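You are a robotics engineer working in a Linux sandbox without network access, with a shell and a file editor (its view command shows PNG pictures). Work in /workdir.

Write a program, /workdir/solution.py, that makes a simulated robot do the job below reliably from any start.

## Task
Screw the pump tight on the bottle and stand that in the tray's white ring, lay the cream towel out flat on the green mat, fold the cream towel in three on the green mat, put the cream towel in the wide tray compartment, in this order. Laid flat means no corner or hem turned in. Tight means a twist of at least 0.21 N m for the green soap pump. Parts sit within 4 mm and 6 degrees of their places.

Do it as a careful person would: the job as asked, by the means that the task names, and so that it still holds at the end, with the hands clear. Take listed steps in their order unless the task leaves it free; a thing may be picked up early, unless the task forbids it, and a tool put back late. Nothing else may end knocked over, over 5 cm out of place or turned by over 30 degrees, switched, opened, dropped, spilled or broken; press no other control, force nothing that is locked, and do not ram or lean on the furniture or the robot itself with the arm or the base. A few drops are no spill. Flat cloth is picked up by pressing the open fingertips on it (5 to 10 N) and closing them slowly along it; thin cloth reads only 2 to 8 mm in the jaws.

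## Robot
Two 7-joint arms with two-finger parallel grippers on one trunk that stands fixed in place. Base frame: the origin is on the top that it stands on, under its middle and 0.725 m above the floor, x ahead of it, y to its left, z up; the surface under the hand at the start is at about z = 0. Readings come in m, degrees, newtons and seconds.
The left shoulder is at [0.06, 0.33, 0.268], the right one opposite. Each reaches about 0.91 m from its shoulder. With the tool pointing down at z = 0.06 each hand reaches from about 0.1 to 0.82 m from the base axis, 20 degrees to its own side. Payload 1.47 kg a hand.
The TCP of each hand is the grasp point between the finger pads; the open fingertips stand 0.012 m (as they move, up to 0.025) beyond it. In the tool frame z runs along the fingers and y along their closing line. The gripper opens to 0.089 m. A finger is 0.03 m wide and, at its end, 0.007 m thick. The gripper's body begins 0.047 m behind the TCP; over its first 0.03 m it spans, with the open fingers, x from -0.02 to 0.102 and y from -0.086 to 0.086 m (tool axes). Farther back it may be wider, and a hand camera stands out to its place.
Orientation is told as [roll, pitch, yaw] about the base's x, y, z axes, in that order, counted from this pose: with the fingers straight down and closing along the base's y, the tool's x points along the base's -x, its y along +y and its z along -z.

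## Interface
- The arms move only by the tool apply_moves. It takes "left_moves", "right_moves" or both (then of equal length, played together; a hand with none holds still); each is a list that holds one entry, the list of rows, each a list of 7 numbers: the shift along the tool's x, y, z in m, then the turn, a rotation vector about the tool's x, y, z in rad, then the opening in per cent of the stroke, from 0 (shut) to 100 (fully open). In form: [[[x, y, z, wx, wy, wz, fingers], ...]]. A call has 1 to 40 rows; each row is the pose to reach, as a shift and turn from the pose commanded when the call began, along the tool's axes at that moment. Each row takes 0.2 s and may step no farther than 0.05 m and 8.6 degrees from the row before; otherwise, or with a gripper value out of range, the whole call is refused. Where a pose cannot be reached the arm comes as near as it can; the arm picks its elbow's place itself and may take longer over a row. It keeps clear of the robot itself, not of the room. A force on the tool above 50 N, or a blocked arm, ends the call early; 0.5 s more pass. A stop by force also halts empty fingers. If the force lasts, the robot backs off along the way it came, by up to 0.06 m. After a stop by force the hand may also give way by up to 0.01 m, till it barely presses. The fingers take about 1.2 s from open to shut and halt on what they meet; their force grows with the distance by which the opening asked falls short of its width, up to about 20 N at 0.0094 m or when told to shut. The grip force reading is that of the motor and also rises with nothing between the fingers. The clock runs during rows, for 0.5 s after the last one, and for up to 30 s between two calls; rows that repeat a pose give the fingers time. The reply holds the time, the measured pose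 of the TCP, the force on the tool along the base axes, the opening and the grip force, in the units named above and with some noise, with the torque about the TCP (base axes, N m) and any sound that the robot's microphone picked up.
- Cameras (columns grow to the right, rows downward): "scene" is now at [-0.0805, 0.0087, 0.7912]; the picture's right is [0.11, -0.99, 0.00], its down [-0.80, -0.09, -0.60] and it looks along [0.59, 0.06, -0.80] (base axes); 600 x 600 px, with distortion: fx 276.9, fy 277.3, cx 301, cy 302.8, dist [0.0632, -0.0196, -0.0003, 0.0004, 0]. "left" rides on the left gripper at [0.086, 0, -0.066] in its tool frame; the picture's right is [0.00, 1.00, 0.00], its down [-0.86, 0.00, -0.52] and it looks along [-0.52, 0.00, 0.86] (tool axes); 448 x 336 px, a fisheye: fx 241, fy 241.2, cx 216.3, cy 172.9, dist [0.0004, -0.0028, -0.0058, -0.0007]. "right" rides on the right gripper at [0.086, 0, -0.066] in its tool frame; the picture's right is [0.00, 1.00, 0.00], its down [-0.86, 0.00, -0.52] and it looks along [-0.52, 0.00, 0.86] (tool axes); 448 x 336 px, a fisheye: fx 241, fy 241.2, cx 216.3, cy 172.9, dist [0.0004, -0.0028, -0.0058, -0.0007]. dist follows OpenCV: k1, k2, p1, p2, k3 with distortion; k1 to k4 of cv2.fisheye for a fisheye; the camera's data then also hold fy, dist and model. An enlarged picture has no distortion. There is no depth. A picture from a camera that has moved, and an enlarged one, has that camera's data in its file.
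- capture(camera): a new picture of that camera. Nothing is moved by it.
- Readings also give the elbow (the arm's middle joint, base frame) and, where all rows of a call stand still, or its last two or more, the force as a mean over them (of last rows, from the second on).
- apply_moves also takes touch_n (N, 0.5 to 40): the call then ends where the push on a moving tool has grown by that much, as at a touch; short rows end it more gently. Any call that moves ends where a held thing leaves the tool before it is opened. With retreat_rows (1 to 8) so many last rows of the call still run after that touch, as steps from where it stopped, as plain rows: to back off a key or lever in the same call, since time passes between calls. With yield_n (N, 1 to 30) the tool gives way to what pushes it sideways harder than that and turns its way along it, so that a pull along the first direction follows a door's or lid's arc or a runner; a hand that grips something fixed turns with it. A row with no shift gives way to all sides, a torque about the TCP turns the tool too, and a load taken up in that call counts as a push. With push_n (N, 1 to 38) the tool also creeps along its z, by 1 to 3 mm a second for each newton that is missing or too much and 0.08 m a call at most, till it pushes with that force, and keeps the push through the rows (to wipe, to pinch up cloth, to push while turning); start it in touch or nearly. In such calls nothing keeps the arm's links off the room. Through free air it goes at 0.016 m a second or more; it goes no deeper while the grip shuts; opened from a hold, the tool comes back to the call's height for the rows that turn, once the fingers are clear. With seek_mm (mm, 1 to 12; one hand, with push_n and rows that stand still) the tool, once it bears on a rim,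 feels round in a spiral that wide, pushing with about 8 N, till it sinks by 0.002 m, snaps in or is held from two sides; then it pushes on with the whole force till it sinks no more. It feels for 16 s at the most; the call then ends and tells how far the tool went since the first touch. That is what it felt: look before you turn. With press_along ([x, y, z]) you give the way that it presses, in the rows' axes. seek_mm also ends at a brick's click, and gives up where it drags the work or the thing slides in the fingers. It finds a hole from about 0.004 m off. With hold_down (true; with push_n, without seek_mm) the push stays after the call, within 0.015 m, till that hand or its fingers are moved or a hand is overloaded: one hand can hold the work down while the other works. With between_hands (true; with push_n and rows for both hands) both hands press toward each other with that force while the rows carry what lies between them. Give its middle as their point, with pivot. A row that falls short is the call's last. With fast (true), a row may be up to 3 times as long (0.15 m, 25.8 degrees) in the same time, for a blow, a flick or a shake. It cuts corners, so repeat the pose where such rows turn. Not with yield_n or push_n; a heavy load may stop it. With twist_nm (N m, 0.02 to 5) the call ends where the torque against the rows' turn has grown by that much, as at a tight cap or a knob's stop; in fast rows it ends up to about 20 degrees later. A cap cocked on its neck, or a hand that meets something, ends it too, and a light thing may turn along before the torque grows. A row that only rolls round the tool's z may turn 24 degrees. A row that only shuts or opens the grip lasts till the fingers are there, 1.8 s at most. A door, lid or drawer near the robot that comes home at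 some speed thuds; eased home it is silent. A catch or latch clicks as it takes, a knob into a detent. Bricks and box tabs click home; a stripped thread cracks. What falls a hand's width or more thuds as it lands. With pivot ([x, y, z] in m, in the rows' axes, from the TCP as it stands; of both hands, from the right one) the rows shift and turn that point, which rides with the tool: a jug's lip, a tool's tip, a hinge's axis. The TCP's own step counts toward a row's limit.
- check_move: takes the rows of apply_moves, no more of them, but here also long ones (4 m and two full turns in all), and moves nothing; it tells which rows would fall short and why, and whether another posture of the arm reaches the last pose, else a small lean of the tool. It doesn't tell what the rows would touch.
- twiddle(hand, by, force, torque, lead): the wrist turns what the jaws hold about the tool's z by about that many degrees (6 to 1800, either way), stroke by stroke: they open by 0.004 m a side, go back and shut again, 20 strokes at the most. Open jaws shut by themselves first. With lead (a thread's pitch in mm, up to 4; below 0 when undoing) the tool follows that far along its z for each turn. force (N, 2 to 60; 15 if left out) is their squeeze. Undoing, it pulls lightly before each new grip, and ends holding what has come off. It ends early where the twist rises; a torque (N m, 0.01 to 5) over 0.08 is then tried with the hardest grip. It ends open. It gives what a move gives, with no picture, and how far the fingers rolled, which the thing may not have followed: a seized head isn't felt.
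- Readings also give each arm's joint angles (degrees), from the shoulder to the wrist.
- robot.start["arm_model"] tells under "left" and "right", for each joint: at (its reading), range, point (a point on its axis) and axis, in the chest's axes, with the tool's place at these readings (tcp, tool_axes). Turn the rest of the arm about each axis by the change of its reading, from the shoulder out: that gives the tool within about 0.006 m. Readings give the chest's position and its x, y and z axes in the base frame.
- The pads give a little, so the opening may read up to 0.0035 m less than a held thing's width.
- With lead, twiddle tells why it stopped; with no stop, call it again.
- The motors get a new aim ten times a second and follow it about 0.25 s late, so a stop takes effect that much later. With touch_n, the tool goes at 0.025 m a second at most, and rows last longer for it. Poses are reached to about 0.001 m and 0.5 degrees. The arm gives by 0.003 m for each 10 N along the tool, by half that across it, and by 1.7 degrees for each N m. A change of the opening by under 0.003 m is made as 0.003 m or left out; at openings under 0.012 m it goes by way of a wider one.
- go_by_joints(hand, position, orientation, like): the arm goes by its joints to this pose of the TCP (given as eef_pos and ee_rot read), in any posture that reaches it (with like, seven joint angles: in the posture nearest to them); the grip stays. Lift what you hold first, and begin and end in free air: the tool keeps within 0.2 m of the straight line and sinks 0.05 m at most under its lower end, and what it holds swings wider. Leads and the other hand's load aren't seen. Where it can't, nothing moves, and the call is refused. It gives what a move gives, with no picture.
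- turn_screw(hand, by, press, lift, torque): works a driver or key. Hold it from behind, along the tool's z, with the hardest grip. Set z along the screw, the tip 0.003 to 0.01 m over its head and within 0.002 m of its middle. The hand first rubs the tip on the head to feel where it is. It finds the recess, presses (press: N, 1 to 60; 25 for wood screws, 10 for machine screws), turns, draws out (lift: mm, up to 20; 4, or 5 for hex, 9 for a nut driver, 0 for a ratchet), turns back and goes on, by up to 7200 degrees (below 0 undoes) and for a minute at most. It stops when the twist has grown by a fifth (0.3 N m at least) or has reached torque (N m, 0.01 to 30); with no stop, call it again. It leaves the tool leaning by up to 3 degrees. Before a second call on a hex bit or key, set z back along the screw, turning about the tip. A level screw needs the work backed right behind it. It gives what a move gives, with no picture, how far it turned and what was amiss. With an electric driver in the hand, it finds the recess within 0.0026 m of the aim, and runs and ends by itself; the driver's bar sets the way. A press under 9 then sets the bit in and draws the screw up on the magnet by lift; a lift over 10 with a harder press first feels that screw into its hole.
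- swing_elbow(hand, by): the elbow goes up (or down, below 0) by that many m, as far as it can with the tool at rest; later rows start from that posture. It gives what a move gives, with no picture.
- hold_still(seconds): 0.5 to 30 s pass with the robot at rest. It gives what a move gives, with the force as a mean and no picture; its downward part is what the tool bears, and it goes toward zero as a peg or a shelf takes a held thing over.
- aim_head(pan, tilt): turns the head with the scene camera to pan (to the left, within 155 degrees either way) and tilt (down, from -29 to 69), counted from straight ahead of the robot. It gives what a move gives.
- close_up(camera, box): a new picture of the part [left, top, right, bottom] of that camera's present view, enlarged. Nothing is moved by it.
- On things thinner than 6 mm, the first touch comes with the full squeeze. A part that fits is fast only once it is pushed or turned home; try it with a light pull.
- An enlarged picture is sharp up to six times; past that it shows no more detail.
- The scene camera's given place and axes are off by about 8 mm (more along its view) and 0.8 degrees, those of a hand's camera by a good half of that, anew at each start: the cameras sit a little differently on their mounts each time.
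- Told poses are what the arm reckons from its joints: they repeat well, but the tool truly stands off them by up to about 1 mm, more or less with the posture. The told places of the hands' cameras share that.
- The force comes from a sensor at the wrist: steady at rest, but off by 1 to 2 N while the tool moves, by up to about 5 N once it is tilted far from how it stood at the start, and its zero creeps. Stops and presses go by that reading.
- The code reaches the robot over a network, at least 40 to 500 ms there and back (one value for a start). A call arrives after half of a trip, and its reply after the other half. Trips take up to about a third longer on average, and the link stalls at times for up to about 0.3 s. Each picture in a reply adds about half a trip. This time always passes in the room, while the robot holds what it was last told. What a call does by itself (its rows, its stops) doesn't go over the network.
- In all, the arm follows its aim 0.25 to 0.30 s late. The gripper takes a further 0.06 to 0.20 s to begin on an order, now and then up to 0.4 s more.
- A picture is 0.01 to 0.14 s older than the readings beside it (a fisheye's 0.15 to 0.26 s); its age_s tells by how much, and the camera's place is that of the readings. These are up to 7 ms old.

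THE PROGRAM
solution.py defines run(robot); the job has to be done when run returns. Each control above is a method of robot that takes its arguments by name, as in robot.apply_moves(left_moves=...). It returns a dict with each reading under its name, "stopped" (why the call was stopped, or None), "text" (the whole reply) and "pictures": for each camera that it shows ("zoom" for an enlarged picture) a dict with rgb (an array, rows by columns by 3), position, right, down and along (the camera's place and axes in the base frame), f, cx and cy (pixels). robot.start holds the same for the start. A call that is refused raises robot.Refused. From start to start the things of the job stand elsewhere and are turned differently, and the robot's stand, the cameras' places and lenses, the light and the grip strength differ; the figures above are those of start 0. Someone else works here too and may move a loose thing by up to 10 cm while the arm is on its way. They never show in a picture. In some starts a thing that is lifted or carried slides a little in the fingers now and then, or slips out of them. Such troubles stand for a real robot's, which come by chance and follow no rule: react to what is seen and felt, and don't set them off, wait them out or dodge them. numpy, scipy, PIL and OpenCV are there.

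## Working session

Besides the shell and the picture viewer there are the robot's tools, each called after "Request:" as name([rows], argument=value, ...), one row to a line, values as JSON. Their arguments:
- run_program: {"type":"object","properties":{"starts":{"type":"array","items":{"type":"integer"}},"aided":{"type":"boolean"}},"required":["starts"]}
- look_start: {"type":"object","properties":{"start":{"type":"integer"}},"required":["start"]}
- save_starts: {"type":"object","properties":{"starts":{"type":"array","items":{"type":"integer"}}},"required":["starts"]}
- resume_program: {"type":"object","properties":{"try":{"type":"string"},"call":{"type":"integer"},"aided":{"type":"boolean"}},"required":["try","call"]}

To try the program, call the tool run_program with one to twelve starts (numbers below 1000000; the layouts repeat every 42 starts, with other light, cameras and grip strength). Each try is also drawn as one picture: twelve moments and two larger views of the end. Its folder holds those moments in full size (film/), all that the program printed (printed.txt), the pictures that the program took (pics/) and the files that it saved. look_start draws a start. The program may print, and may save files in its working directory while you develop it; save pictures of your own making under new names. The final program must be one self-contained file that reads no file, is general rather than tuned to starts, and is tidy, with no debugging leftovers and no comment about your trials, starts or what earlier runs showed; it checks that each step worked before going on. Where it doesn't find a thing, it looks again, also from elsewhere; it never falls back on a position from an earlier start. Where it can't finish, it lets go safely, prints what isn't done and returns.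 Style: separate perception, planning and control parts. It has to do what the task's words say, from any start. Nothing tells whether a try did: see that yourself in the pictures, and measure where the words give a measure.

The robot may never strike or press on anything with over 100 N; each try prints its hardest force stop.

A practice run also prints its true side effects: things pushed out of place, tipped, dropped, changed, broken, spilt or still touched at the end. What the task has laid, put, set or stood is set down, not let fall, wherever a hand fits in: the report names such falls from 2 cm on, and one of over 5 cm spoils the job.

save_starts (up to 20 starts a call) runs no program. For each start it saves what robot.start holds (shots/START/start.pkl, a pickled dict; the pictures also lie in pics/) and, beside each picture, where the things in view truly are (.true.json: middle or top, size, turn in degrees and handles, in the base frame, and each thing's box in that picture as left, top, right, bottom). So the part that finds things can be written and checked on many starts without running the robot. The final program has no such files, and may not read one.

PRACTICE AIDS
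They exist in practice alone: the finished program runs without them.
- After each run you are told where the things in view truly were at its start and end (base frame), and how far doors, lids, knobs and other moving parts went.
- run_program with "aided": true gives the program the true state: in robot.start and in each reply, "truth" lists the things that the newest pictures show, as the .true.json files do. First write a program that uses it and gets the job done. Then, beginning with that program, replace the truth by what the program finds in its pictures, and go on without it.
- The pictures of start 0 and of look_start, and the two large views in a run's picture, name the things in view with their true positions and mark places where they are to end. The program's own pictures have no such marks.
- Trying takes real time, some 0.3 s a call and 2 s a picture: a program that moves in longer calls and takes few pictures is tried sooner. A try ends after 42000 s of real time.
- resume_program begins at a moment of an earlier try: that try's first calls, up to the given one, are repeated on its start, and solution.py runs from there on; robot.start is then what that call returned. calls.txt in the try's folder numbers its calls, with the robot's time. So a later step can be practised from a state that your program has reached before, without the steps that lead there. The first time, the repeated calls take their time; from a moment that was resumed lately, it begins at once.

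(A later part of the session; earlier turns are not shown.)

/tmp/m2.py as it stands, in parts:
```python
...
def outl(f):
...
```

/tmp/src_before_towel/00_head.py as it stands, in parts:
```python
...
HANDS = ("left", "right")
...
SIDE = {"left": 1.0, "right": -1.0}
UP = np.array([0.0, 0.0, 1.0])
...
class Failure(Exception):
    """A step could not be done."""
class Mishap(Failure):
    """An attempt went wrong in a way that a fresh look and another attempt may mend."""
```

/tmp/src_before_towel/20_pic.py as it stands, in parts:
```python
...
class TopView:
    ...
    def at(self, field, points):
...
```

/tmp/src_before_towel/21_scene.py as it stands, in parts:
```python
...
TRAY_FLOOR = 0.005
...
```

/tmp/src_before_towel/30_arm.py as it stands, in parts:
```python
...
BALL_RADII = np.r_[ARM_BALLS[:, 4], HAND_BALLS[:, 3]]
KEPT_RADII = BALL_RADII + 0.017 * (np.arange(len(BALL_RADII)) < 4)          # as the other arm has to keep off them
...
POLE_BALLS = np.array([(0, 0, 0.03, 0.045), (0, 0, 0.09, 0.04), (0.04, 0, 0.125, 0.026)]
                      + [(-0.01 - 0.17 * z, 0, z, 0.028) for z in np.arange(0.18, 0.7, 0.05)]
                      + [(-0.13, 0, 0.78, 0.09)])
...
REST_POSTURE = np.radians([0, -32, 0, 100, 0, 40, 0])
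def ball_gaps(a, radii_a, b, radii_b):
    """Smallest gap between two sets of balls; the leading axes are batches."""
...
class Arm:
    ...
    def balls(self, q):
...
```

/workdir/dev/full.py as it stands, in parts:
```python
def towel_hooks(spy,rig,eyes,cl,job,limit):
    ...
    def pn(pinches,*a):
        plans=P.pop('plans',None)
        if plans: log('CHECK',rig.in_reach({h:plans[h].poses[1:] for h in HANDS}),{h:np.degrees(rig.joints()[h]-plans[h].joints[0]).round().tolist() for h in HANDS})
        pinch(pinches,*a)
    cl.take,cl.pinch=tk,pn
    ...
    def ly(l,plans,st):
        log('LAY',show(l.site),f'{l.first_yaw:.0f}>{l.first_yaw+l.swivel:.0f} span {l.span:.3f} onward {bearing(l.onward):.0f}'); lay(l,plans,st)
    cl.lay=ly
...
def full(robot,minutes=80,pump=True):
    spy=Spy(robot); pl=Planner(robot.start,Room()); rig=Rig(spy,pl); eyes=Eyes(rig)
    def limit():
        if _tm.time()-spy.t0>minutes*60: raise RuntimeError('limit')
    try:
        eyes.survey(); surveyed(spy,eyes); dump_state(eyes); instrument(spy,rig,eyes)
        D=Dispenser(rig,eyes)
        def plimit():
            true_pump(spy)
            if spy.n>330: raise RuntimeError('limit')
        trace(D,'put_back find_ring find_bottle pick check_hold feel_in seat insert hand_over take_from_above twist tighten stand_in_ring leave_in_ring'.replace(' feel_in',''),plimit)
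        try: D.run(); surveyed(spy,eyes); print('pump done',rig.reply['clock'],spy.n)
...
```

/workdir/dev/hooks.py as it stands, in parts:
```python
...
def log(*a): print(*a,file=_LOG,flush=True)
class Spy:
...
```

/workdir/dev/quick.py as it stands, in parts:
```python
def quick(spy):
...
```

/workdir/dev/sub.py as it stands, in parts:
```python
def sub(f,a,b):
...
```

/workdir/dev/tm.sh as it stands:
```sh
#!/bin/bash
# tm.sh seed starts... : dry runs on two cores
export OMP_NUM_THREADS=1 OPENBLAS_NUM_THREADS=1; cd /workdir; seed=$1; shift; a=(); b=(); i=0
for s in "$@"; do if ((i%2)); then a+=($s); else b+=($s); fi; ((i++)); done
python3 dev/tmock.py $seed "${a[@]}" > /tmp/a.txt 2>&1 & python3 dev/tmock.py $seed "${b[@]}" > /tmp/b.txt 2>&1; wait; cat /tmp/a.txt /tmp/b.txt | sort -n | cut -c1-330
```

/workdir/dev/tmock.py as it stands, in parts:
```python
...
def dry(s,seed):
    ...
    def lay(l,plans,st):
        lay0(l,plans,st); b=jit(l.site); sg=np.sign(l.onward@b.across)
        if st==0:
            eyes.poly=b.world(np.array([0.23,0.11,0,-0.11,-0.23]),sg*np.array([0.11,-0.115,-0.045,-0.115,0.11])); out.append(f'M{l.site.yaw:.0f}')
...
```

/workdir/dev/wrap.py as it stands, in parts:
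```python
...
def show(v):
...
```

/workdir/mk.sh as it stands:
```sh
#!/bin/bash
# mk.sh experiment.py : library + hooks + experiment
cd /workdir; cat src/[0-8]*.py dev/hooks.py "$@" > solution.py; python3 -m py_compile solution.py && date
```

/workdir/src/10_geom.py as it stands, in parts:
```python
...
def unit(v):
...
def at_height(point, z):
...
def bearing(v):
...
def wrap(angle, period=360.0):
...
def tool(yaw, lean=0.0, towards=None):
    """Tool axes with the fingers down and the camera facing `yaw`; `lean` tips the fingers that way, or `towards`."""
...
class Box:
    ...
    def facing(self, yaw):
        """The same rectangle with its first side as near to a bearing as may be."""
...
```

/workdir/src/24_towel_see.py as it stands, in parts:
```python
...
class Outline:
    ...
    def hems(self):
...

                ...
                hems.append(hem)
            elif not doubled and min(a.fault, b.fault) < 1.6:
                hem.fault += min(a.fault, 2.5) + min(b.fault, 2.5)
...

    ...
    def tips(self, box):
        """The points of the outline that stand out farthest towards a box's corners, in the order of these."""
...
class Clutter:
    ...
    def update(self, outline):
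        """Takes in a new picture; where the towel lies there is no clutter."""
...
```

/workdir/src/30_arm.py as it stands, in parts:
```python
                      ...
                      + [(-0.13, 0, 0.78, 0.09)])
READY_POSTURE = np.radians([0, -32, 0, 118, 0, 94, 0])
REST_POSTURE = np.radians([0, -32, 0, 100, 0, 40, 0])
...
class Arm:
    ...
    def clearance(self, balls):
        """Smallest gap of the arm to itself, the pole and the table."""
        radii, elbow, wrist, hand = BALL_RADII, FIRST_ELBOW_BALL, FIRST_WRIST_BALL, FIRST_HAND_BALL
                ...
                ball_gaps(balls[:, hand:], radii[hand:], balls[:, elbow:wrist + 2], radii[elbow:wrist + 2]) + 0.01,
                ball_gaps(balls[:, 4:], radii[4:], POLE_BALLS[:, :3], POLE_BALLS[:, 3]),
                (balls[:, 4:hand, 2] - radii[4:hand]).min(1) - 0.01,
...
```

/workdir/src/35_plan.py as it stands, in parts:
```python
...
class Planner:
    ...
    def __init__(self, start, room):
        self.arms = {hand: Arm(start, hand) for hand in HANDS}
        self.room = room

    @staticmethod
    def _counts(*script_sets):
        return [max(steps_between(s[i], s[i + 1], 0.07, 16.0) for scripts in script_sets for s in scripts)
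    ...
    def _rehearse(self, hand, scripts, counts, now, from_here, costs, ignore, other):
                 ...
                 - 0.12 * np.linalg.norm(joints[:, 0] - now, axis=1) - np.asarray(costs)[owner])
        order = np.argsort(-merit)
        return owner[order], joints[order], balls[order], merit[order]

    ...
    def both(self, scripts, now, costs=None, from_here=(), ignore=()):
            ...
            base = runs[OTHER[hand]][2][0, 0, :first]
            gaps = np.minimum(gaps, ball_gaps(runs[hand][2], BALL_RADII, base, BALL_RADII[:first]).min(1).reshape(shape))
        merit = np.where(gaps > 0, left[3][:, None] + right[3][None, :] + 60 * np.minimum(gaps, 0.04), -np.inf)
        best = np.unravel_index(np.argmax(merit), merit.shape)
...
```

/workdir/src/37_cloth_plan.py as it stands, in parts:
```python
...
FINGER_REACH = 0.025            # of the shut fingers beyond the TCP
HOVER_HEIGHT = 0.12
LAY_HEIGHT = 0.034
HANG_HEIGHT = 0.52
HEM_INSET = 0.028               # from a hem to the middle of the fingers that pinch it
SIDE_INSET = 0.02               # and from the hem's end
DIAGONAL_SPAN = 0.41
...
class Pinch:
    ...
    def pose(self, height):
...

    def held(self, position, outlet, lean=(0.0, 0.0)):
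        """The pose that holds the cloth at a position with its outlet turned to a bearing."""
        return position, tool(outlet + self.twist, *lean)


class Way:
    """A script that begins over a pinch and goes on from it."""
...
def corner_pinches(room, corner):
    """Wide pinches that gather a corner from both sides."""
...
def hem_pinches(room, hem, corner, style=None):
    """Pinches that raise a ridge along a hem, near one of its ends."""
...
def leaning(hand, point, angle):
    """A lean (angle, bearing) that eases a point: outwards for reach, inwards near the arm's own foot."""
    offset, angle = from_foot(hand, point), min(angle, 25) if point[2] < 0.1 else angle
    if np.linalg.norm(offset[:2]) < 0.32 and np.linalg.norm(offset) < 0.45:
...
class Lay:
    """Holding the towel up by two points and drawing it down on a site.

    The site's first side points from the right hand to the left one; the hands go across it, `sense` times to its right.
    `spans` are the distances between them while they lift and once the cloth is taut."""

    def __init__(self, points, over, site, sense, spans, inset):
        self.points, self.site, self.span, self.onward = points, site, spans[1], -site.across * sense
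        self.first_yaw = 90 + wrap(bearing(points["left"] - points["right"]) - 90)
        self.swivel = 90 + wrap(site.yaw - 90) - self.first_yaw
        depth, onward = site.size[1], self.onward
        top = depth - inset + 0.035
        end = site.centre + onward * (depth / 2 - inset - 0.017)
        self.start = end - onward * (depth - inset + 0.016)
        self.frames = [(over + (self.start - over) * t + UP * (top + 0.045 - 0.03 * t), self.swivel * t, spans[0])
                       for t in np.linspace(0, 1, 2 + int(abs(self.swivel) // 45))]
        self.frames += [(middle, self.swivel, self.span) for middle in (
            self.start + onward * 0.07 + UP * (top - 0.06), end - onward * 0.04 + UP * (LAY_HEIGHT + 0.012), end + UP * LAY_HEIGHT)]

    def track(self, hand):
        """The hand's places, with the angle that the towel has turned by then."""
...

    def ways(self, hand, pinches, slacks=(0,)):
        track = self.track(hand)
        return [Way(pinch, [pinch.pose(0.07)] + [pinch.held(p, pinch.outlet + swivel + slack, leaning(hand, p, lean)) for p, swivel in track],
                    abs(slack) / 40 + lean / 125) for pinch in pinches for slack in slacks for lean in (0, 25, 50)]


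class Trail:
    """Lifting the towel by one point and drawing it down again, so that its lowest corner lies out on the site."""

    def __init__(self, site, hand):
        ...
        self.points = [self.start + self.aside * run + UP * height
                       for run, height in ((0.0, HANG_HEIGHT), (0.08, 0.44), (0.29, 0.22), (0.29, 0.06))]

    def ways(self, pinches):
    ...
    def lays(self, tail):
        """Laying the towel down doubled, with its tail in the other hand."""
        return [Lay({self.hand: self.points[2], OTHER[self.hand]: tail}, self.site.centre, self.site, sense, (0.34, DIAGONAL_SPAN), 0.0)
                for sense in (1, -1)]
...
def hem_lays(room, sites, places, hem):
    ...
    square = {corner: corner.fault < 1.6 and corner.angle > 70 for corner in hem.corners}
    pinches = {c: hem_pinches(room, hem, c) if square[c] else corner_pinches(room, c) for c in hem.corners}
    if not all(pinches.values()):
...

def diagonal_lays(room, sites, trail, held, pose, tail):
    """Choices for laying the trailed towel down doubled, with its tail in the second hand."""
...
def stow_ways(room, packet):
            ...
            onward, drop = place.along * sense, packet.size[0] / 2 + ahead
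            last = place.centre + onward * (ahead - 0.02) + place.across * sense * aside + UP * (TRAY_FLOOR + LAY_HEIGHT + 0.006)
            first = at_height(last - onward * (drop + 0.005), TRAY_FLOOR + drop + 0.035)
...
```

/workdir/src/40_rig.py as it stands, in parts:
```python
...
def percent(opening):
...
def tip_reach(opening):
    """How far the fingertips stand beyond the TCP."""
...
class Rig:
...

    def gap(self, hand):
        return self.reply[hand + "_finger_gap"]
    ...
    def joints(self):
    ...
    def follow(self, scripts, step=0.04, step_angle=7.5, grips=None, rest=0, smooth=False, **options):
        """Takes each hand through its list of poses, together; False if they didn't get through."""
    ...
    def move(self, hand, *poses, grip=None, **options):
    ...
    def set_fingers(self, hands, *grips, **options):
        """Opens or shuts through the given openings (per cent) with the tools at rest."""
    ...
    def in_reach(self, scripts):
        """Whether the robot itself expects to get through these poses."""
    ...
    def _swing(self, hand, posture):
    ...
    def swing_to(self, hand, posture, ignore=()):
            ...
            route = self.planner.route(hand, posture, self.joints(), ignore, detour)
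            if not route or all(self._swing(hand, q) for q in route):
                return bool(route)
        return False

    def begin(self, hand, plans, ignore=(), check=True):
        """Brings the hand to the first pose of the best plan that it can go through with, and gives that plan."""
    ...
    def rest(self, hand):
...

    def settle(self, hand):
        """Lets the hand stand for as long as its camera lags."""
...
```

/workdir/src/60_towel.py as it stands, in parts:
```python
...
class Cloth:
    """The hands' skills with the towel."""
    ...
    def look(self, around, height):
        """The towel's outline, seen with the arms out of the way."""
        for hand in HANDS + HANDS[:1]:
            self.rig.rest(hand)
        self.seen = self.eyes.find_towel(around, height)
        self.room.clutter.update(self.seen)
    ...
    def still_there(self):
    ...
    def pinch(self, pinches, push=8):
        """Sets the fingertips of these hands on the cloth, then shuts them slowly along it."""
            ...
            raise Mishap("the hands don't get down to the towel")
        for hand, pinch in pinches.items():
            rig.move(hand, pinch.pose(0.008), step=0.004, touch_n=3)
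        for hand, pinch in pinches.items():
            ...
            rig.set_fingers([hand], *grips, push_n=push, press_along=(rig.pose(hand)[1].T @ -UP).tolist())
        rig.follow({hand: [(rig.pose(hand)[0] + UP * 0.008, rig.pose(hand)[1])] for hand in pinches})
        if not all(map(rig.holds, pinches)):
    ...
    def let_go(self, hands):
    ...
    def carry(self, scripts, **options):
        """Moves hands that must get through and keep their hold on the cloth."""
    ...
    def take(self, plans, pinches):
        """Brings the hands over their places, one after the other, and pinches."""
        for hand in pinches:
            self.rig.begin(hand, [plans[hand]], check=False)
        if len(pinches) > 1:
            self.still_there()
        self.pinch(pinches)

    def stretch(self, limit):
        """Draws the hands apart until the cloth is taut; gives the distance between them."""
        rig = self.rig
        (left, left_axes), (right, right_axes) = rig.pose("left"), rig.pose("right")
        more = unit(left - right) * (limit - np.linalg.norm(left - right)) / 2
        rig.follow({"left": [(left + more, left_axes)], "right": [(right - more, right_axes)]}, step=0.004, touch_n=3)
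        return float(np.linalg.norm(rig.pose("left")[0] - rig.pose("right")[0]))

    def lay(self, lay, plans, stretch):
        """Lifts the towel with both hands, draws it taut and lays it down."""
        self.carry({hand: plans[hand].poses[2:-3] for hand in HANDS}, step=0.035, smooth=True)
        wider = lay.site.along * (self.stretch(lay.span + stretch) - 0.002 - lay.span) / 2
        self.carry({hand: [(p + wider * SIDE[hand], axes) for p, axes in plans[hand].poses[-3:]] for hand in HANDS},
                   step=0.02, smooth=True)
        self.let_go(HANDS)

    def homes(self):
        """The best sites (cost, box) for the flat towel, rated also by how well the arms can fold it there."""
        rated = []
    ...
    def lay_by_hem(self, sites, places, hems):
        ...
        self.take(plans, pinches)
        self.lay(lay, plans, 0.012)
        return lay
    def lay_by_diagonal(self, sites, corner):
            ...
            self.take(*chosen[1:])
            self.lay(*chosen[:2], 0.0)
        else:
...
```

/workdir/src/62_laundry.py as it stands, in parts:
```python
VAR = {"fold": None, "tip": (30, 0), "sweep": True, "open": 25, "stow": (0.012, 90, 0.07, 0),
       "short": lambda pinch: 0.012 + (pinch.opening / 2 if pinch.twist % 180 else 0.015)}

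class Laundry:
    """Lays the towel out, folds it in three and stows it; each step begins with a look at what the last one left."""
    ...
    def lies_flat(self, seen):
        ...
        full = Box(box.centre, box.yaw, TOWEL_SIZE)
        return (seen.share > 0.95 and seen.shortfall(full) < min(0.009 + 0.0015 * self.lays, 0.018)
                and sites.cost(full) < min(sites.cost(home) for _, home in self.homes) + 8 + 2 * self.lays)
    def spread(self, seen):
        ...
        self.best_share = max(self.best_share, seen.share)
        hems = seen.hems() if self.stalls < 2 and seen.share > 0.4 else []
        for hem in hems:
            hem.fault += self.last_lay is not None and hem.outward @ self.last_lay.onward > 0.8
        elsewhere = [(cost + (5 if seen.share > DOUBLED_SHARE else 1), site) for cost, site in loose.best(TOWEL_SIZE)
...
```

```bash
cd /workdir && cp -r src /tmp/src_022 && cat dev/sub.py && cat > /tmp/ed1.py <<'E'
exec(open('/workdir/dev/sub.py').read())
# arms: keep off the other shoulder
sub('src/30_arm.py','''READY_POSTURE =''','''SHOULDER_SWEEP = 0.155          # the room that an arm needs about its shoulder to swing freely
READY_POSTURE =''')
sub('src/30_arm.py','''"""Smallest gap of the arm to itself, the pole and the table."""''','''"""Smallest gap of the arm to itself, the other shoulder, the pole and the table."""''')
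sub('src/30_arm.py','''                ball_gaps(balls[:, 4:], radii[4:], POLE_BALLS''','''                ball_gaps(balls[:, wrist:], radii[wrist:], self.shoulder[None] * [1, -1, 1], np.array([SHOULDER_SWEEP])),
                ball_gaps(balls[:, 4:], radii[4:], POLE_BALLS''')
# planner: remember refusals, more room between the arms
sub('src/35_plan.py','''        self.room = room

    @staticmethod''','''        self.room, self.refused = room, {hand: np.zeros((0, 7)) for hand in HANDS}

    @staticmethod''')
sub('src/35_plan.py','''        order = np.argsort(-merit)
        return owner[order]''','''        merit -= 2 * np.sum(np.abs(joints[:, :1, :6] - self.refused[hand][:, :6]).max(-1) < 0.4, axis=1)
        order = np.argsort(-merit)
        return owner[order]''')
sub('src/35_plan.py','''ball_gaps(runs[hand][2], BALL_RADII, base, BALL_RADII[:first])''','''ball_gaps(runs[hand][2], BALL_RADII, base, KEPT_RADII[:first])''')
sub('src/35_plan.py','''np.where(gaps > 0, left[3]''','''np.where(gaps > 0.008, left[3]''')
sub('src/40_rig.py','''            if not route or all(self._swing(hand, q) for q in route):
                return bool(route)
        return False
''','''            if not route or all(self._swing(hand, q) for q in route):
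                return bool(route)
        self.planner.refused[hand] = np.vstack([self.planner.refused[hand], posture])
        return False
''')
sub('src/40_rig.py','''    def settle(self, hand):''','''    def rest_both(self):
        """Takes both arms out of the head's view; arms that are in each other's way are first drawn up and apart."""
        for _ in range(4):
            if all([self.rest(hand) for hand in HANDS + HANDS[:1]][1:]):
                return
            for hand in HANDS:
                position, axes = self.pose(hand)
                if np.abs(self.joints()[hand] - REST_POSTURE).max() > 0.1:
                    raised = at_height(position, max(position[2], 0.25))
                    self.move(hand, (raised, axes))
                    self.move(hand, ((raised + [0.4, 0.25 * SIDE[hand], 0.35]) / 2, axes))
        raise Failure("the arms can't be taken out of the way")

    def settle(self, hand):''')
# the lay
f='src/37_cloth_plan.py'
sub(f,'''LAY_HEIGHT = 0.034
HANG_HEIGHT = 0.52
''','''LAY_HEIGHT = 0.009              # of the fingertips when they let go
HANG_HEIGHT = 0.495
''')
sub(f,'''    def held(self, position, outlet, lean=(0.0, 0.0)):
        """The pose that holds the cloth at a position with its outlet turned to a bearing."""
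        return position, tool(outlet + self.twist, *lean)
''','''    def held(self, tips, outlet, lean=(0.0, 0.0)):
        """The pose that has the fingertips at a place and the outlet turned to a bearing."""
        axes = tool(outlet + self.twist, *lean)
        return tips - axes[:, 2] * FINGER_REACH, axes
''')
between(f,'''    The site's first side points from the right hand''','''    def track(self, hand):''','''    The site's first side points from the right hand to the left one; the hands go across it, `sense` times to its right.
    `span` is the distance between the fingertips, and `bite` the depth of the cloth that is gathered in them."""

    def __init__(self, points, over, site, sense, spans, bite):
        self.points, self.site, self.span, self.onward = points, site, spans[1], -site.across * sense
        self.first_yaw = 90 + wrap(bearing(points["left"] - points["right"]) - 90)
        self.swivel = 90 + wrap(site.yaw - 90) - self.first_yaw
        depth, onward = site.size[1], self.onward
        hang, end = depth - bite, site.centre + onward * (depth / 2 - bite + 0.003)
        self.start = site.centre - onward * (depth / 2 + 0.033)
        self.frames = [(over + (self.start - over) * t + UP * (hang + 0.075 - 0.03 * t), self.swivel * t, spans[0])
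                       for t in np.linspace(0, 1, 2 + int(abs(self.swivel) // 45))]
        self.frames += [(middle, self.swivel, self.span) for middle in (
            self.start + onward * 0.07 + UP * (hang - 0.03), end + onward * VAR["drop"][0] + UP * VAR["drop"][1], end + UP * LAY_HEIGHT)]

''')
between(f,'''    def ways(self, hand, pinches, slacks=(0,)):''','''class Trail:''','''    def ways(self, hand, pinches, slacks=(0,)):
        track = self.track(hand)
        lean_at = lambda p, lean: (VAR["tilt"], bearing(self.onward)) if VAR["tilt"] and p[2] < 0.08 else leaning(hand, p, lean)
        return [Way(pinch, [pinch.pose(0.07)] + [pinch.held(p, pinch.outlet + swivel + slack, lean_at(p, lean)) for p, swivel in track],
                    abs(slack) / 40 + lean / 125) for pinch in pinches for slack in slacks for lean in (0, 25, 50)]


''')
sub(f,'''((0.0, HANG_HEIGHT), (0.08, 0.44), (0.29, 0.22), (0.29, 0.06))''','''((0.0, HANG_HEIGHT), (0.08, 0.415), (0.29, 0.195), (0.29, 0.035))''')
sub(f,'''(0.34, DIAGONAL_SPAN), 0.0)''','''(0.34, DIAGONAL_SPAN), 0.02)''')
sub(f,'''min(angle, 25) if point[2] < 0.1 else angle''','''min(angle, 25) if point[2] < 0.08 else angle''')
between(f,'''    pinches = {c: hem_pinches(room, hem, c) if square''','''def diagonal_lays''','''    pinches = {c: hem_pinches(room, hem, c, VAR["lay"]) if square[c] else corner_pinches(room, c) for c in hem.corners}
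    if not all(pinches.values()):
        return
    held = [pinches[corner][0].point for corner in hem.corners]
    over = at_height(np.mean(held, 0) - hem.outward * 0.35 * hem.depth, 0.0)
    span = min(hem.length - 2 * SIDE_INSET, np.linalg.norm(held[0] - held[1]))
    bite = VAR["lay"][0] + (VAR["lay"][3] / 2 if VAR["lay"][2] else 0.015)
    for (cost, site), half_turn, sense, face in itertools.product(places, (0, 180), (1, -1), VAR["faces"]):
        corners = dict(zip(HANDS, hem.corners[::-sense * face]))
        lay = Lay({hand: corners[hand].point for hand in HANDS}, over, site.facing(site.yaw + half_turn + 90 * (not hem.long)),
                  sense, (span - 0.005, span + 0.005), bite)
        lay.face, lay.hem = face, hem
        yield (hem.fault + cost + lay.cost(sites) + VAR["faces"].index(face) * VAR["other face"], lay,
               lambda hand, lay=lay, at=corners: lay.ways(hand, pinches[at[hand]], (0,) if square[at[hand]] else (0, -30, 30)))


''')
sub(f,'''(TRAY_FLOOR + LAY_HEIGHT + 0.006)''','''(TRAY_FLOOR + FINGER_REACH + LAY_HEIGHT + 0.006)''')
f='src/60_towel.py'
sub(f,'''        for hand in HANDS + HANDS[:1]:
            self.rig.rest(hand)
''','''        self.rig.rest_both()
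''')
between(f,'''        for hand, pinch in pinches.items():
            grips = np.linspace''','''        rig.follow({hand: [(rig.pose(hand)[0] + UP * 0.008''','''        for hand in pinches:
            for _ in range(3):
                grips = np.linspace(percent(rig.gap(hand)), 0, 2 + int(rig.gap(hand) / 0.016))
                if rig.set_fingers([hand], *[grips[0]] * 3, *grips, push_n=push, press_along=(rig.pose(hand)[1].T @ -UP).tolist()):
                    break
''')
sub(f,'''        if len(pinches) > 1:
            self.still_there()
''','''        if len(pinches) > 1:
            if not self.rig.in_reach({hand: plans[hand].poses[1:] for hand in HANDS}):
                for hand in HANDS:
                    self.rig.planner.bar(hand, plans[hand].joints[0])
                raise Mishap("the arms would be in each other's way")
            self.still_there()
''')
sub('src/40_rig.py','''        self.planner.refused[hand] = np.vstack([self.planner.refused[hand], posture])
''','''        self.planner.bar(hand, posture)
''')
sub('src/35_plan.py','''    @staticmethod
    def _counts''','''    def bar(self, hand, posture):
        """Notes a posture that the robot would not go to or go on from, so that plans avoid it."""
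        self.refused[hand] = np.vstack([self.refused[hand], posture])

    @staticmethod
    def _counts''')
between(f,'''    def stretch(self, limit):''','''    def homes(self):''','''    def stretch(self, limit):
        """Draws the hands apart until the cloth is taut; gives the distance between the fingertips."""
        rig = self.rig
        between = rig.tips("left") - rig.tips("right")
        more = unit(between) * (limit - np.linalg.norm(between)) / 2
        rig.follow({hand: [(rig.pose(hand)[0] + more * SIDE[hand], rig.pose(hand)[1])] for hand in HANDS}, step=0.004, touch_n=3)
        return float(np.linalg.norm(rig.tips("left") - rig.tips("right")))

    def lay(self, lay, plans, widest):
        """Lifts the towel with both hands, draws it taut and lays it down."""
        self.carry({hand: plans[hand].poses[2:-3] for hand in HANDS}, step=0.035, smooth=True)
        wider = lay.site.along * (self.stretch(widest) - 0.002 - lay.span) / 2
        poses = {hand: [(position + wider * SIDE[hand], axes) for position, axes in plans[hand].poses[-3:]] for hand in HANDS}
        self.carry({hand: poses[hand][:2] for hand in HANDS}, step=0.02, smooth=True)
        self.carry({hand: poses[hand][2:] for hand in HANDS}, step=0.01)
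        self.let_go(HANDS)

''')
sub(f,'''self.lay(lay, plans, 0.012)''','''self.lay(lay, plans, lay.site.size[0] - 2 * SIDE_INSET + 0.02)''')
sub(f,'''self.lay(*chosen[:2], 0.0)''','''self.lay(*chosen[:2], DIAGONAL_SPAN)''')
sub('src/40_rig.py','''    def gap(self, hand):''','''    def tips(self, hand):
        position, axes = self.pose(hand)
        return position + axes[:, 2] * tip_reach(self.gap(hand))

    def gap(self, hand):''')
f='src/62_laundry.py'
between(f,'VAR = {','class Laundry','''VAR = {"fold": (0.014, 0.02, 90, 0.036), "tip": (45, 0), "sweep": False, "open": 25, "stow": (0.012, 90, 0.07, 8),
       "short": lambda pinch: 0.012 + (pinch.opening / 2 if pinch.twist % 180 else 0.015),
       "lay": (0.014, 0.02, 90, 0.036), "faces": (1, -1), "other face": 1.0, "drop": (0.004, 0.035), "tilt": 0}


''')
sub(f,'''min(0.009 + 0.0015 * self.lays, 0.018)''','''min(0.012 + 0.001 * self.lays, 0.018)''')
sub(f,'''if self.stalls < 2 and''','''if self.stalls < (2 if seen.share < 0.8 else 4) and''')
sub(f,'''hem.fault += self.last_lay is not None and hem.outward @ self.last_lay.onward > 0.8''','''hem.fault += 4 * (self.last_lay is not None and hem.outward @ self.last_lay.onward > 0.8)''')
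f='src/24_towel_see.py'
sub(f,'''            elif not doubled and min(a.fault, b.fault) < 1.6:''','''            elif (hem.long and lack < 0.02 and max(a.fault, b.fault) < 1.6) if doubled else min(a.fault, b.fault) < 1.6:''')
E
python3 /tmp/ed1.py && sed -i 's/if st==0:/if st==DIAGONAL_SPAN:/' dev/tmock.py && cat dev/pmock.py | head -70
```

```text
def sub(f,a,b):
    f='/workdir/src/'+f; s=open(f).read(); assert s.count(a)==1,(f,s.count(a),a); open(f,'w').write(s.replace(a,b))
def between(f,a,b,new):
    f='/workdir/src/'+f; s=open(f).read(); i=s.index(a); j=s.index(b,i) if b else len(s); open(f,'w').write(s[:i]+new+s[j:])Traceback (most recent call last):
  File "/tmp/ed1.py", line 3, in <module>
    sub('src/30_arm.py','''READY_POSTURE =''','''SHOULDER_SWEEP = 0.155          # the room that an arm needs about its shoulder to swing freely
    ~~~^^^^^^^^^^^^^^^^^^^^^^^^^^^^^^^^^^^^^^^^^^^^^^^^^^^^^^^^^^^^^^^^^^^^^^^^^^^^^^^^^^^^^^^^^^^^^^^^^^^^^^^^^^^^^^^^^^^^^^^^^^^^^^^^^^^^^^^^^
    READY_POSTURE =''')
    ^^^^^^^^^^^^^^^^^^^
  File "<string>", line 2, in sub
FileNotFoundError: [Errno 2] No such file or directory: '/workdir/src/src/30_arm.py'
```

```bash
cd /workdir && cat > /tmp/h1.py <<'E'
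exec(open('/tmp/m2.py').read().split("if __name__")[0])
rows=[]
items=[(f,None) for f,a in heaps if not('020_start1/' in f and 'c007' not in f) and '46/c25' not in f]
for f,_ in items:
    o,D=outl(f); C=np.array(D['truth']['cream towel']['own_corners'])[:,:2]; mid=o.view.points[o.mask].mean(0)
    rows.append((f,[(c.fault,np.linalg.norm(c.point[:2]-o.points.mean(0)[:2]),np.linalg.norm(c.point[:2]-mid[:2]),c.angle,np.linalg.norm(C-c.point[:2],axis=1).min()) for c in o.corners]))
pickle.dump(rows,open('/tmp/hrows.pkl','wb'))
for f,r in rows:
    print(f.split('runs/')[1][:-4],' | '.join(f"{'*' if e<0.025 else ''}f{a:.1f} d{d2*1000:.0f} a{an:.0f}" for a,d,d2,an,e in sorted(r,key=lambda x:x[0]-8*x[1])[:4]))
E
python3 /tmp/h1.py
```

```text
020_start0/c007 f0.8 d136 a88 | *f1.2 d151 a73 | *f1.9 d127 a104 | f2.0 d103 a124
020_start0/c031 f0.7 d99 a94 | f1.1 d109 a108 | f1.6 d93 a122 | f1.7 d101 a98
020_start1/c007 f0.5 d132 a91 | *f0.8 d155 a78 | *f2.2 d120 a135 | *f2.1 d83 a126
020_start11/c007 *f0.6 d162 a85 | f1.0 d139 a103 | f2.2 d126 a131 | f2.9 d97 a141
020_start11/c155 f0.7 d155 a90 | *f1.0 d150 a79 | f1.4 d155 a81 | *f2.8 d145 a115
020_start11/c171 f0.6 d146 a91 | *f0.7 d150 a93 | f0.8 d144 a96 | *f1.9 d147 a116
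020_start12/c008 *f0.6 d149 a83 | f0.8 d136 a84 | f2.1 d134 a110 | *f2.3 d82 a118
020_start12/c058 *f0.5 d103 a95 | f1.2 d102 a114 | f1.5 d85 a121 | f1.8 d94 a109
020_start13/c005 *f0.6 d160 a84 | f1.4 d139 a86 | f1.9 d130 a133 | *f2.6 d119 a132
020_start13/c141 *f0.7 d186 a96 | *f0.5 d103 a94 | f1.8 d157 a94 | f1.9 d161 a94
020_start16/c005 *f0.7 d148 a84 | f0.7 d136 a92 | f1.8 d125 a127 | *f2.4 d123 a131
020_start16/c033 f0.6 d193 a92 | *f0.5 d114 a93 | *f1.8 d233 a63 | *f2.6 d226 a35
020_start17/c005 *f0.5 d153 a87 | f0.6 d130 a92 | f1.2 d110 a101 | f2.0 d126 a132
020_start2/c007 *f0.6 d153 a85 | f0.8 d133 a89 | *f2.2 d125 a130 | f3.2 d116 a151
020_start28/c004 *f0.5 d149 a86 | f0.7 d135 a89 | f1.7 d104 a125 | f2.1 d134 a103
020_start29/c005 *f0.5 d149 a87 | f1.0 d137 a85 | *f1.7 d96 a89 | f2.1 d98 a128
020_start29/c022 *f0.4 d165 a88 | f0.8 d135 a99 | f1.1 d149 a81 | *f1.7 d141 a63
020_start29/c162 f0.7 d145 a88 | *f0.8 d147 a89 | *f0.9 d137 a105 | f1.1 d141 a83
020_start29/c178 *f0.4 d153 a93 | f0.8 d141 a88 | f1.0 d142 a107 | f1.2 d150 a87
020_start3/c007 *f0.6 d155 a80 | f0.7 d134 a85 | f1.7 d126 a127 | f2.3 d126 a138
020_start3/c191 *f0.6 d142 a95 | *f1.7 d118 a110 | f2.0 d102 a132 | f2.5 d95 a133
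022_start42/c133 f0.8 d137 a88 | *f1.1 d151 a74 | f1.7 d104 a122 | f2.1 d128 a108
022_start42/c148 *f0.7 d107 a96 | f1.4 d112 a118 | f2.2 d83 a126 | f2.9 d101 a142
022_start42/c149 *f0.7 d107 a96 | f1.4 d112 a117 | f2.3 d84 a127 | f2.9 d101 a144
022_start43/c120 f0.5 d131 a91 | *f0.6 d154 a79 | *f2.4 d119 a137 | *f2.4 d81 a133
022_start43/c136 *f0.6 d132 a92 | f2.0 d87 a134 | *f3.0 d82 a153 | f3.2 d93 a144
022_start43/c137 *f0.6 d131 a92 | f2.2 d86 a136 | f2.7 d94 a138 | f3.2 d93 a139
022_start44/c134 *f0.6 d152 a85 | f0.6 d132 a90 | *f2.0 d126 a126 | *f2.9 d79 a129
022_start46/c117 *f0.6 d152 a84 | f0.8 d136 a96 | f1.9 d132 a97 | f2.6 d95 a144
022_start47/c124 *f0.6 d151 a82 | f0.6 d141 a84 | f1.4 d123 a120 | *f1.8 d96 a87
022_start53/c129 *f0.6 d163 a85 | f0.9 d141 a101 | f2.2 d127 a131 | f2.6 d98 a139
022_start54/c172 *f0.6 d148 a83 | f0.9 d137 a83 | f1.9 d134 a109 | *f2.4 d82 a118
022_start55/c156 *f0.6 d159 a83 | f1.3 d139 a86 | *f2.6 d119 a132 | f2.8 d127 a136
022_start59/c138 *f0.5 d153 a88 | f0.5 d130 a93 | f1.0 d111 a99 | f2.1 d126 a134
022_start64/c124 *f0.6 d155 a87 | f1.1 d130 a88 | *f1.8 d128 a104 | f2.3 d99 a137
022_start71/c117 *f0.3 d150 a87 | f1.0 d138 a85 | *f1.6 d97 a86 | f2.1 d99 a128
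022_start78/c123 *f0.6 d152 a85 | f0.6 d128 a94 | f1.4 d129 a100 | f1.3 d104 a110
```

```bash
cd /workdir && sed -i "s#'src/#'#g" /tmp/ed1.py && cat >> /tmp/ed1.py <<'E'
sub(f,'''        middle = self.points.mean(0)
        return sorted(self.corners, key=lambda c: c.fault - 8 * np.linalg.norm(c.point - middle))''','''        middle = at_height(self.view.points[self.mask].mean(0), 0.0)
        return sorted(self.corners, key=lambda c: c.fault - 40 * np.linalg.norm(c.point - middle))''')
E
python3 /tmp/ed1.py && sed -i 's/if st==0:/if st==DIAGONAL_SPAN:/' dev/tmock.py && cat dev/pmock.py | head -70; time dev/tm.sh 1 0 2 4 12 22 29 1 5 17 36 11 13
```

```text
# dry run of the pump job on the kinematic mock: pmock.py tilt shift start...
exec(open('/workdir/dev/mock.py').read())
import time,warnings; warnings.filterwarnings('ignore')
def dry(s,tilt,shift):
    m,rig,eyes,cl,T=setup(s); room=rig.planner.room; room.things={}; rng=np.random.default_rng(s)
    P=T['green soap pump']; a=heading(P['yaw']+90); a=a*np.sign(a@heading(T['washstand tray']['yaw']))
    W=dict(pump=Pump(np.array(P['centre'])+0.031*a,np.column_stack([np.cross(UP,a),UP,a]) ,0.9),foot=at_height(T['ribbed bottle']['centre'],0.005),by=None,holder=None,joined=False)
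    if shift:
        comp=compartment(room.tray)
        for _ in range(200):
            d=at_height(rng.uniform(-0.1,0.1,2),0); k=rng.integers(2); p=W['pump'].collar+d*k; f=W['foot']+d*(1-k)
            if np.linalg.norm(d)<0.1 and room.tray.distance(f)<-0.035 and room.tray.distance(np.array([p+0.04*a,p-0.085*a])).max()<-0.02 and min(np.linalg.norm((p+t*a-f)[:2]) for t in(-0.08,-0.04,0,0.04))>0.06: break
        W['pump']=Pump(p,W['pump'].axes,0.9); W['foot']=f
    ring=room.tray.world(*RING_IN_TRAY,TRAY_FLOOR); real=m.apply_moves
    def pump():
        if W['by']: p=W['held'].pump(m.pose(W['by'])); W['pump']=Pump(p.collar,p.axes,0.9)
        return W['pump']
    def apply_moves(twist_nm=None,**k):
        pump(); r=real(**k)
        for h in HANDS:
            if h+'_moves' not in k: continue
            g=k[h+'_moves'][0][-1][6]; pos,ax=m.pose(h)
            if g>0 and W['by']==h:
                p=pump(); W['by']=None
                if not W['holder'] and not W['joined']: W['pump']=Pump(at_height(p.collar,room.floor(p.collar)[2]+0.0145),p.axes,0.9)
            if g>0 and W['holder']==h: W['holder']=None
            if g==0:
                d=np.linalg.norm(pos-pump().collar)
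                if W['by']==h or (d<0.03 and W['holder']!=h):
                    if W['by']!=h:
                        p=pump()
                        if not p.upright: p=Pump(p.collar,turn(ax[:,1],-tilt)@p.axes)
                        W['by']=h; W['held']=Held((pos,ax),p)
                    m.g[h]=0.029
                elif d<0.07: m.g[h]=0.047; W['holder']=h
        return m.reply(r['stopped'],r['text'])
    m.apply_moves=apply_moves
    globals()['fit_pump']=lambda *a,**k:pump()
    eyes.pump_view=lambda *a:None; eyes.ring_near=lambda *a:ring; eyes.neck_near=lambda *a,**k:W['foot']; eyes.pump_near=lambda *a:pump()
    def bottle_near(h,spot): return W['foot'] if eyes.visit(h,W['foot']+UP*NECK_HEIGHT,0.22) else None
    eyes.bottle_near=bottle_near
    eyes.picture=lambda *a:painted(m.start,room,[np.array(c)*[1,1,0] for c in Box(T['cream towel']['centre'],0,[0.22,0.22]).corners()])
    D=Dispenser(rig,eyes); D.upright_pump=lambda *a:pump()
    def press(h,axes,point,clearance=0.003,force=6):
        z=W['foot'][2]+COLLAR_ON_THREAD if not D.tight else point[2] if force==3 else ring[2]+COLLAR_SEATED
        rig.carry(h,D.held.upright(at_height(point,z),axes)); W['joined']=True; return at_height(point,z)
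    D.press=press
    def tighten(h): rig.set_fingers([h],45,0); D.roll(h,178,8,pitch=0); rig.set_fingers([h],100); D.roll(h,-178,8,pitch=0); rig.set_fingers([h],0); D.roll(h,rng.uniform(10,170),8,pitch=0)
    D.tighten=tighten
    out=[]; globals()['print']=lambda *a:out.append(a[-1]); t0=time.time()
    try: D.run(); res='ok'
    except Failure as e:
        import traceback; res='FAIL '+str(e)+' '+'>'.join(f.name for f in traceback.extract_tb(e.__traceback__)[2:])
    del globals()['print']
    print(s,res,f't={m.t:.0f} cpu={time.time()-t0:.0f}',[str(o)+':'+'>'.join(f.name for f in __import__('traceback').extract_tb(o.__traceback__)[2:-1]) for o in out][:3],m.short[:2],flush=True)
if __name__=='__main__':
    for s in sys.argv[3:]: dry(int(s),float(sys.argv[1]),int(sys.argv[2]))
0 t=256 cpu=7.3 trail-r M90 s(152>90 m9.6) s(88>90 m10.1 off9 tr17 cl147) fold357 fold177 stow stowed
1 t=257 cpu=19.5 trail-r M90 s(149>150 m8.8) L(59>90 m9.1 off9 tr14 cl221) fold270 fold90 stow stowed
2 t=246 cpu=9.9 trail-l M0 s(116>90 m10.7) s(92>90 m9.4 off9 tr26 cl138) fold177 fold357 stow stowed
4 t=248 cpu=11.4 trail-l M105 s(169>90 m10.3) s(91>90 m10.6 off9 tr19 cl182) fold179 fold359 stow stowed
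5 t=552 cpu=11.2 trail-l M84 s(24>-6 m8.4) L(80>84 m8.8 off24 tr1 cl116) fold80 NOFOLD trail-l M84 s(23>-6 m7.9 off24 tr1 cl116) fold85 NOFOLD trail-l M84 s(25>-6 m8.0 off24 tr1 cl116) fold83 NOFOLD trail-l M84 s(22>-6 m7.9 off24 tr1 cl116) UNFINISHED
11 t=248 cpu=7.0 trail-l M90 s(31>0 m9.7) L(94>90 m10.7 off9 tr17 cl30) fold92 fold272 stow stowed
12 t=275 cpu=9.7 trail-l M0 s(57>90 m9.8) L(4>0 m10.4 off9 tr33 cl105) fold179 fold359 stow stowed
13 t=254 cpu=7.2 trail-r M90 s(29>90 m9.8) L(1>90 m8.8 off9 tr27 cl99) fold267 fold87 stow stowed
17 t=400 cpu=8.6 trail-l M75 s(194>150 m7.6) L(58>75 m8.2 off41 tr-9 cl160) fold76 NOFOLD trail-l M75 s(190>150 m7.1 off64 tr-10 cl172) fold61 fold241 stow stowed
22 t=250 cpu=11.8 trail-l M84 s(145>90 m9.9) L(-0>0 m8.9 off9 tr17 cl141) fold179 fold359 stow stowed
29 t=262 cpu=7.4 trail-r M180 s(115>90 m10.2) L(1>0 m5.5 off9 tr128 cl27) fold360 fold180 stow stowed
36 t=551 cpu=12.8 trail-l M90 s(29>-6 m8.5) L(78>84 m8.3 off24 tr-7 cl172) fold88 NOFOLD trail-r M90 s(27>-6 m8.1 off24 tr-7 cl172) fold87 NOFOLD trail-l M90 s(27>-6 m8.1 off24 tr-7 cl172) fold84 NOFOLD trail-l M90 s(29>-6 m8.5 off24 tr-7 cl172) UNFINISHED
real	4m58.034s
user	8m8.904s
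sys	0m7.047s
```

```bash
cd /workdir && sed -i 's/^    instrument(spy,rig,eyes)$/    eyes.overviews=[q]; instrument(spy,rig,eyes)/' dev/quick.py && python3 - <<'E'
s=open('/workdir/dev/full.py').read()
s=s.replace("""        plans=P.pop('plans',None)
        if plans: log('CHECK',rig.in_reach({h:plans[h].poses[1:] for h in HANDS}),{h:np.degrees(rig.joints()[h]-plans[h].joints[0]).round().tolist() for h in HANDS})
""","")
s=s.replace("""onward {bearing(l.onward):.0f}'); lay""","""onward {bearing(l.onward):.0f} face {getattr(l,"face",0)} var {VAR.get("name")}'); lay""")
open('/workdir/dev/full.py','w').write(s)
E
cat > dev/e14.py <<'E'
PI,PM,PS,LS=(0.028,0.02,90,0.04),(0.014,0.02,90,0.036),(0.008,0.02,90,0.03),(0.012,0.025,0,0.04)
E0,EB,EH=(-0.04,0.021),(0.004,0.035),(0.008,0.055)
LAYS={'A':(PM,1,E0,0),'B':(PM,1,EB,0),'C':(PS,1,EB,0),'D':(LS,1,EB,0),'E':(PM,-1,EB,0),'F':(PM,1,EB,25),'G':(PI,1,EH,0),'H':(PS,-1,EB,0)}
ORDER={42:'EBCDF',44:'BCEFG',46:'HDBGA',54:'ECFAH',64:'CFDHB',71:'HBGEC',48:'DGABE',51:'FAHCD',43:'EBCFD',45:'CEBHF',59:'HFDBC',53:'BHEAG'}
def use(k):
    p,f,d,t=LAYS[k]; VAR.update({'lay':p,'faces':(f,-f),'other face':8.0,'drop':d,'tilt':t,'name':k})
def run(robot):
    import os; s=int(os.getcwd().split('start')[-1]); spy=Spy(robot)
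    def limit():
        if _tm.time()-spy.t0>92*60: raise RuntimeError('limit')
    try:
        rig,eyes=quick(spy); cl=Cloth(rig,eyes); job=Laundry(cl); log('HOMES',[(round(float(c),1),show(b)) for c,b in job.homes])
        todo=list(ORDER.get(s,'BCDEF')); lay=cl.lay; flat=job.lies_flat; lbh=cl.lay_by_hem
        def lay_by_hem(*a):
            use(todo[0] if todo else 'B'); r=lbh(*a)
            if r and todo: todo.pop(0)
            use('B'); VAR['name']='diag'
            return r
        def lies_flat(seen):
            r=flat(seen); log('FLAT',r); return r and not todo
        def stow(p): raise RuntimeError('folded')
        cl.lay_by_hem=lay_by_hem; job.lies_flat=lies_flat; cl.stow=stow; use('B')
        towel_hooks(spy,rig,eyes,cl,job,limit); job.run()
    except Exception as e: log(_tb.format_exc()); print('EXC',repr(e))
E
./mk.sh dev/quick.py dev/full.py dev/e14.py
(dev/tm.sh 2 1 3 5 7 10 15 17 19 23 24 27 35 36 41 > /tmp/tmB.txt 2>&1; export OMP_NUM_THREADS=1; python3 dev/pmock.py 0 0 $(seq 0 2 41) > /tmp/pm0.txt 2>&1 & python3 dev/pmock.py 0 0 $(seq 1 2 41) > /tmp/pm1.txt 2>&1; wait) > /dev/null 2>&1 &
```

```text
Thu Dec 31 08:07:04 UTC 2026
```

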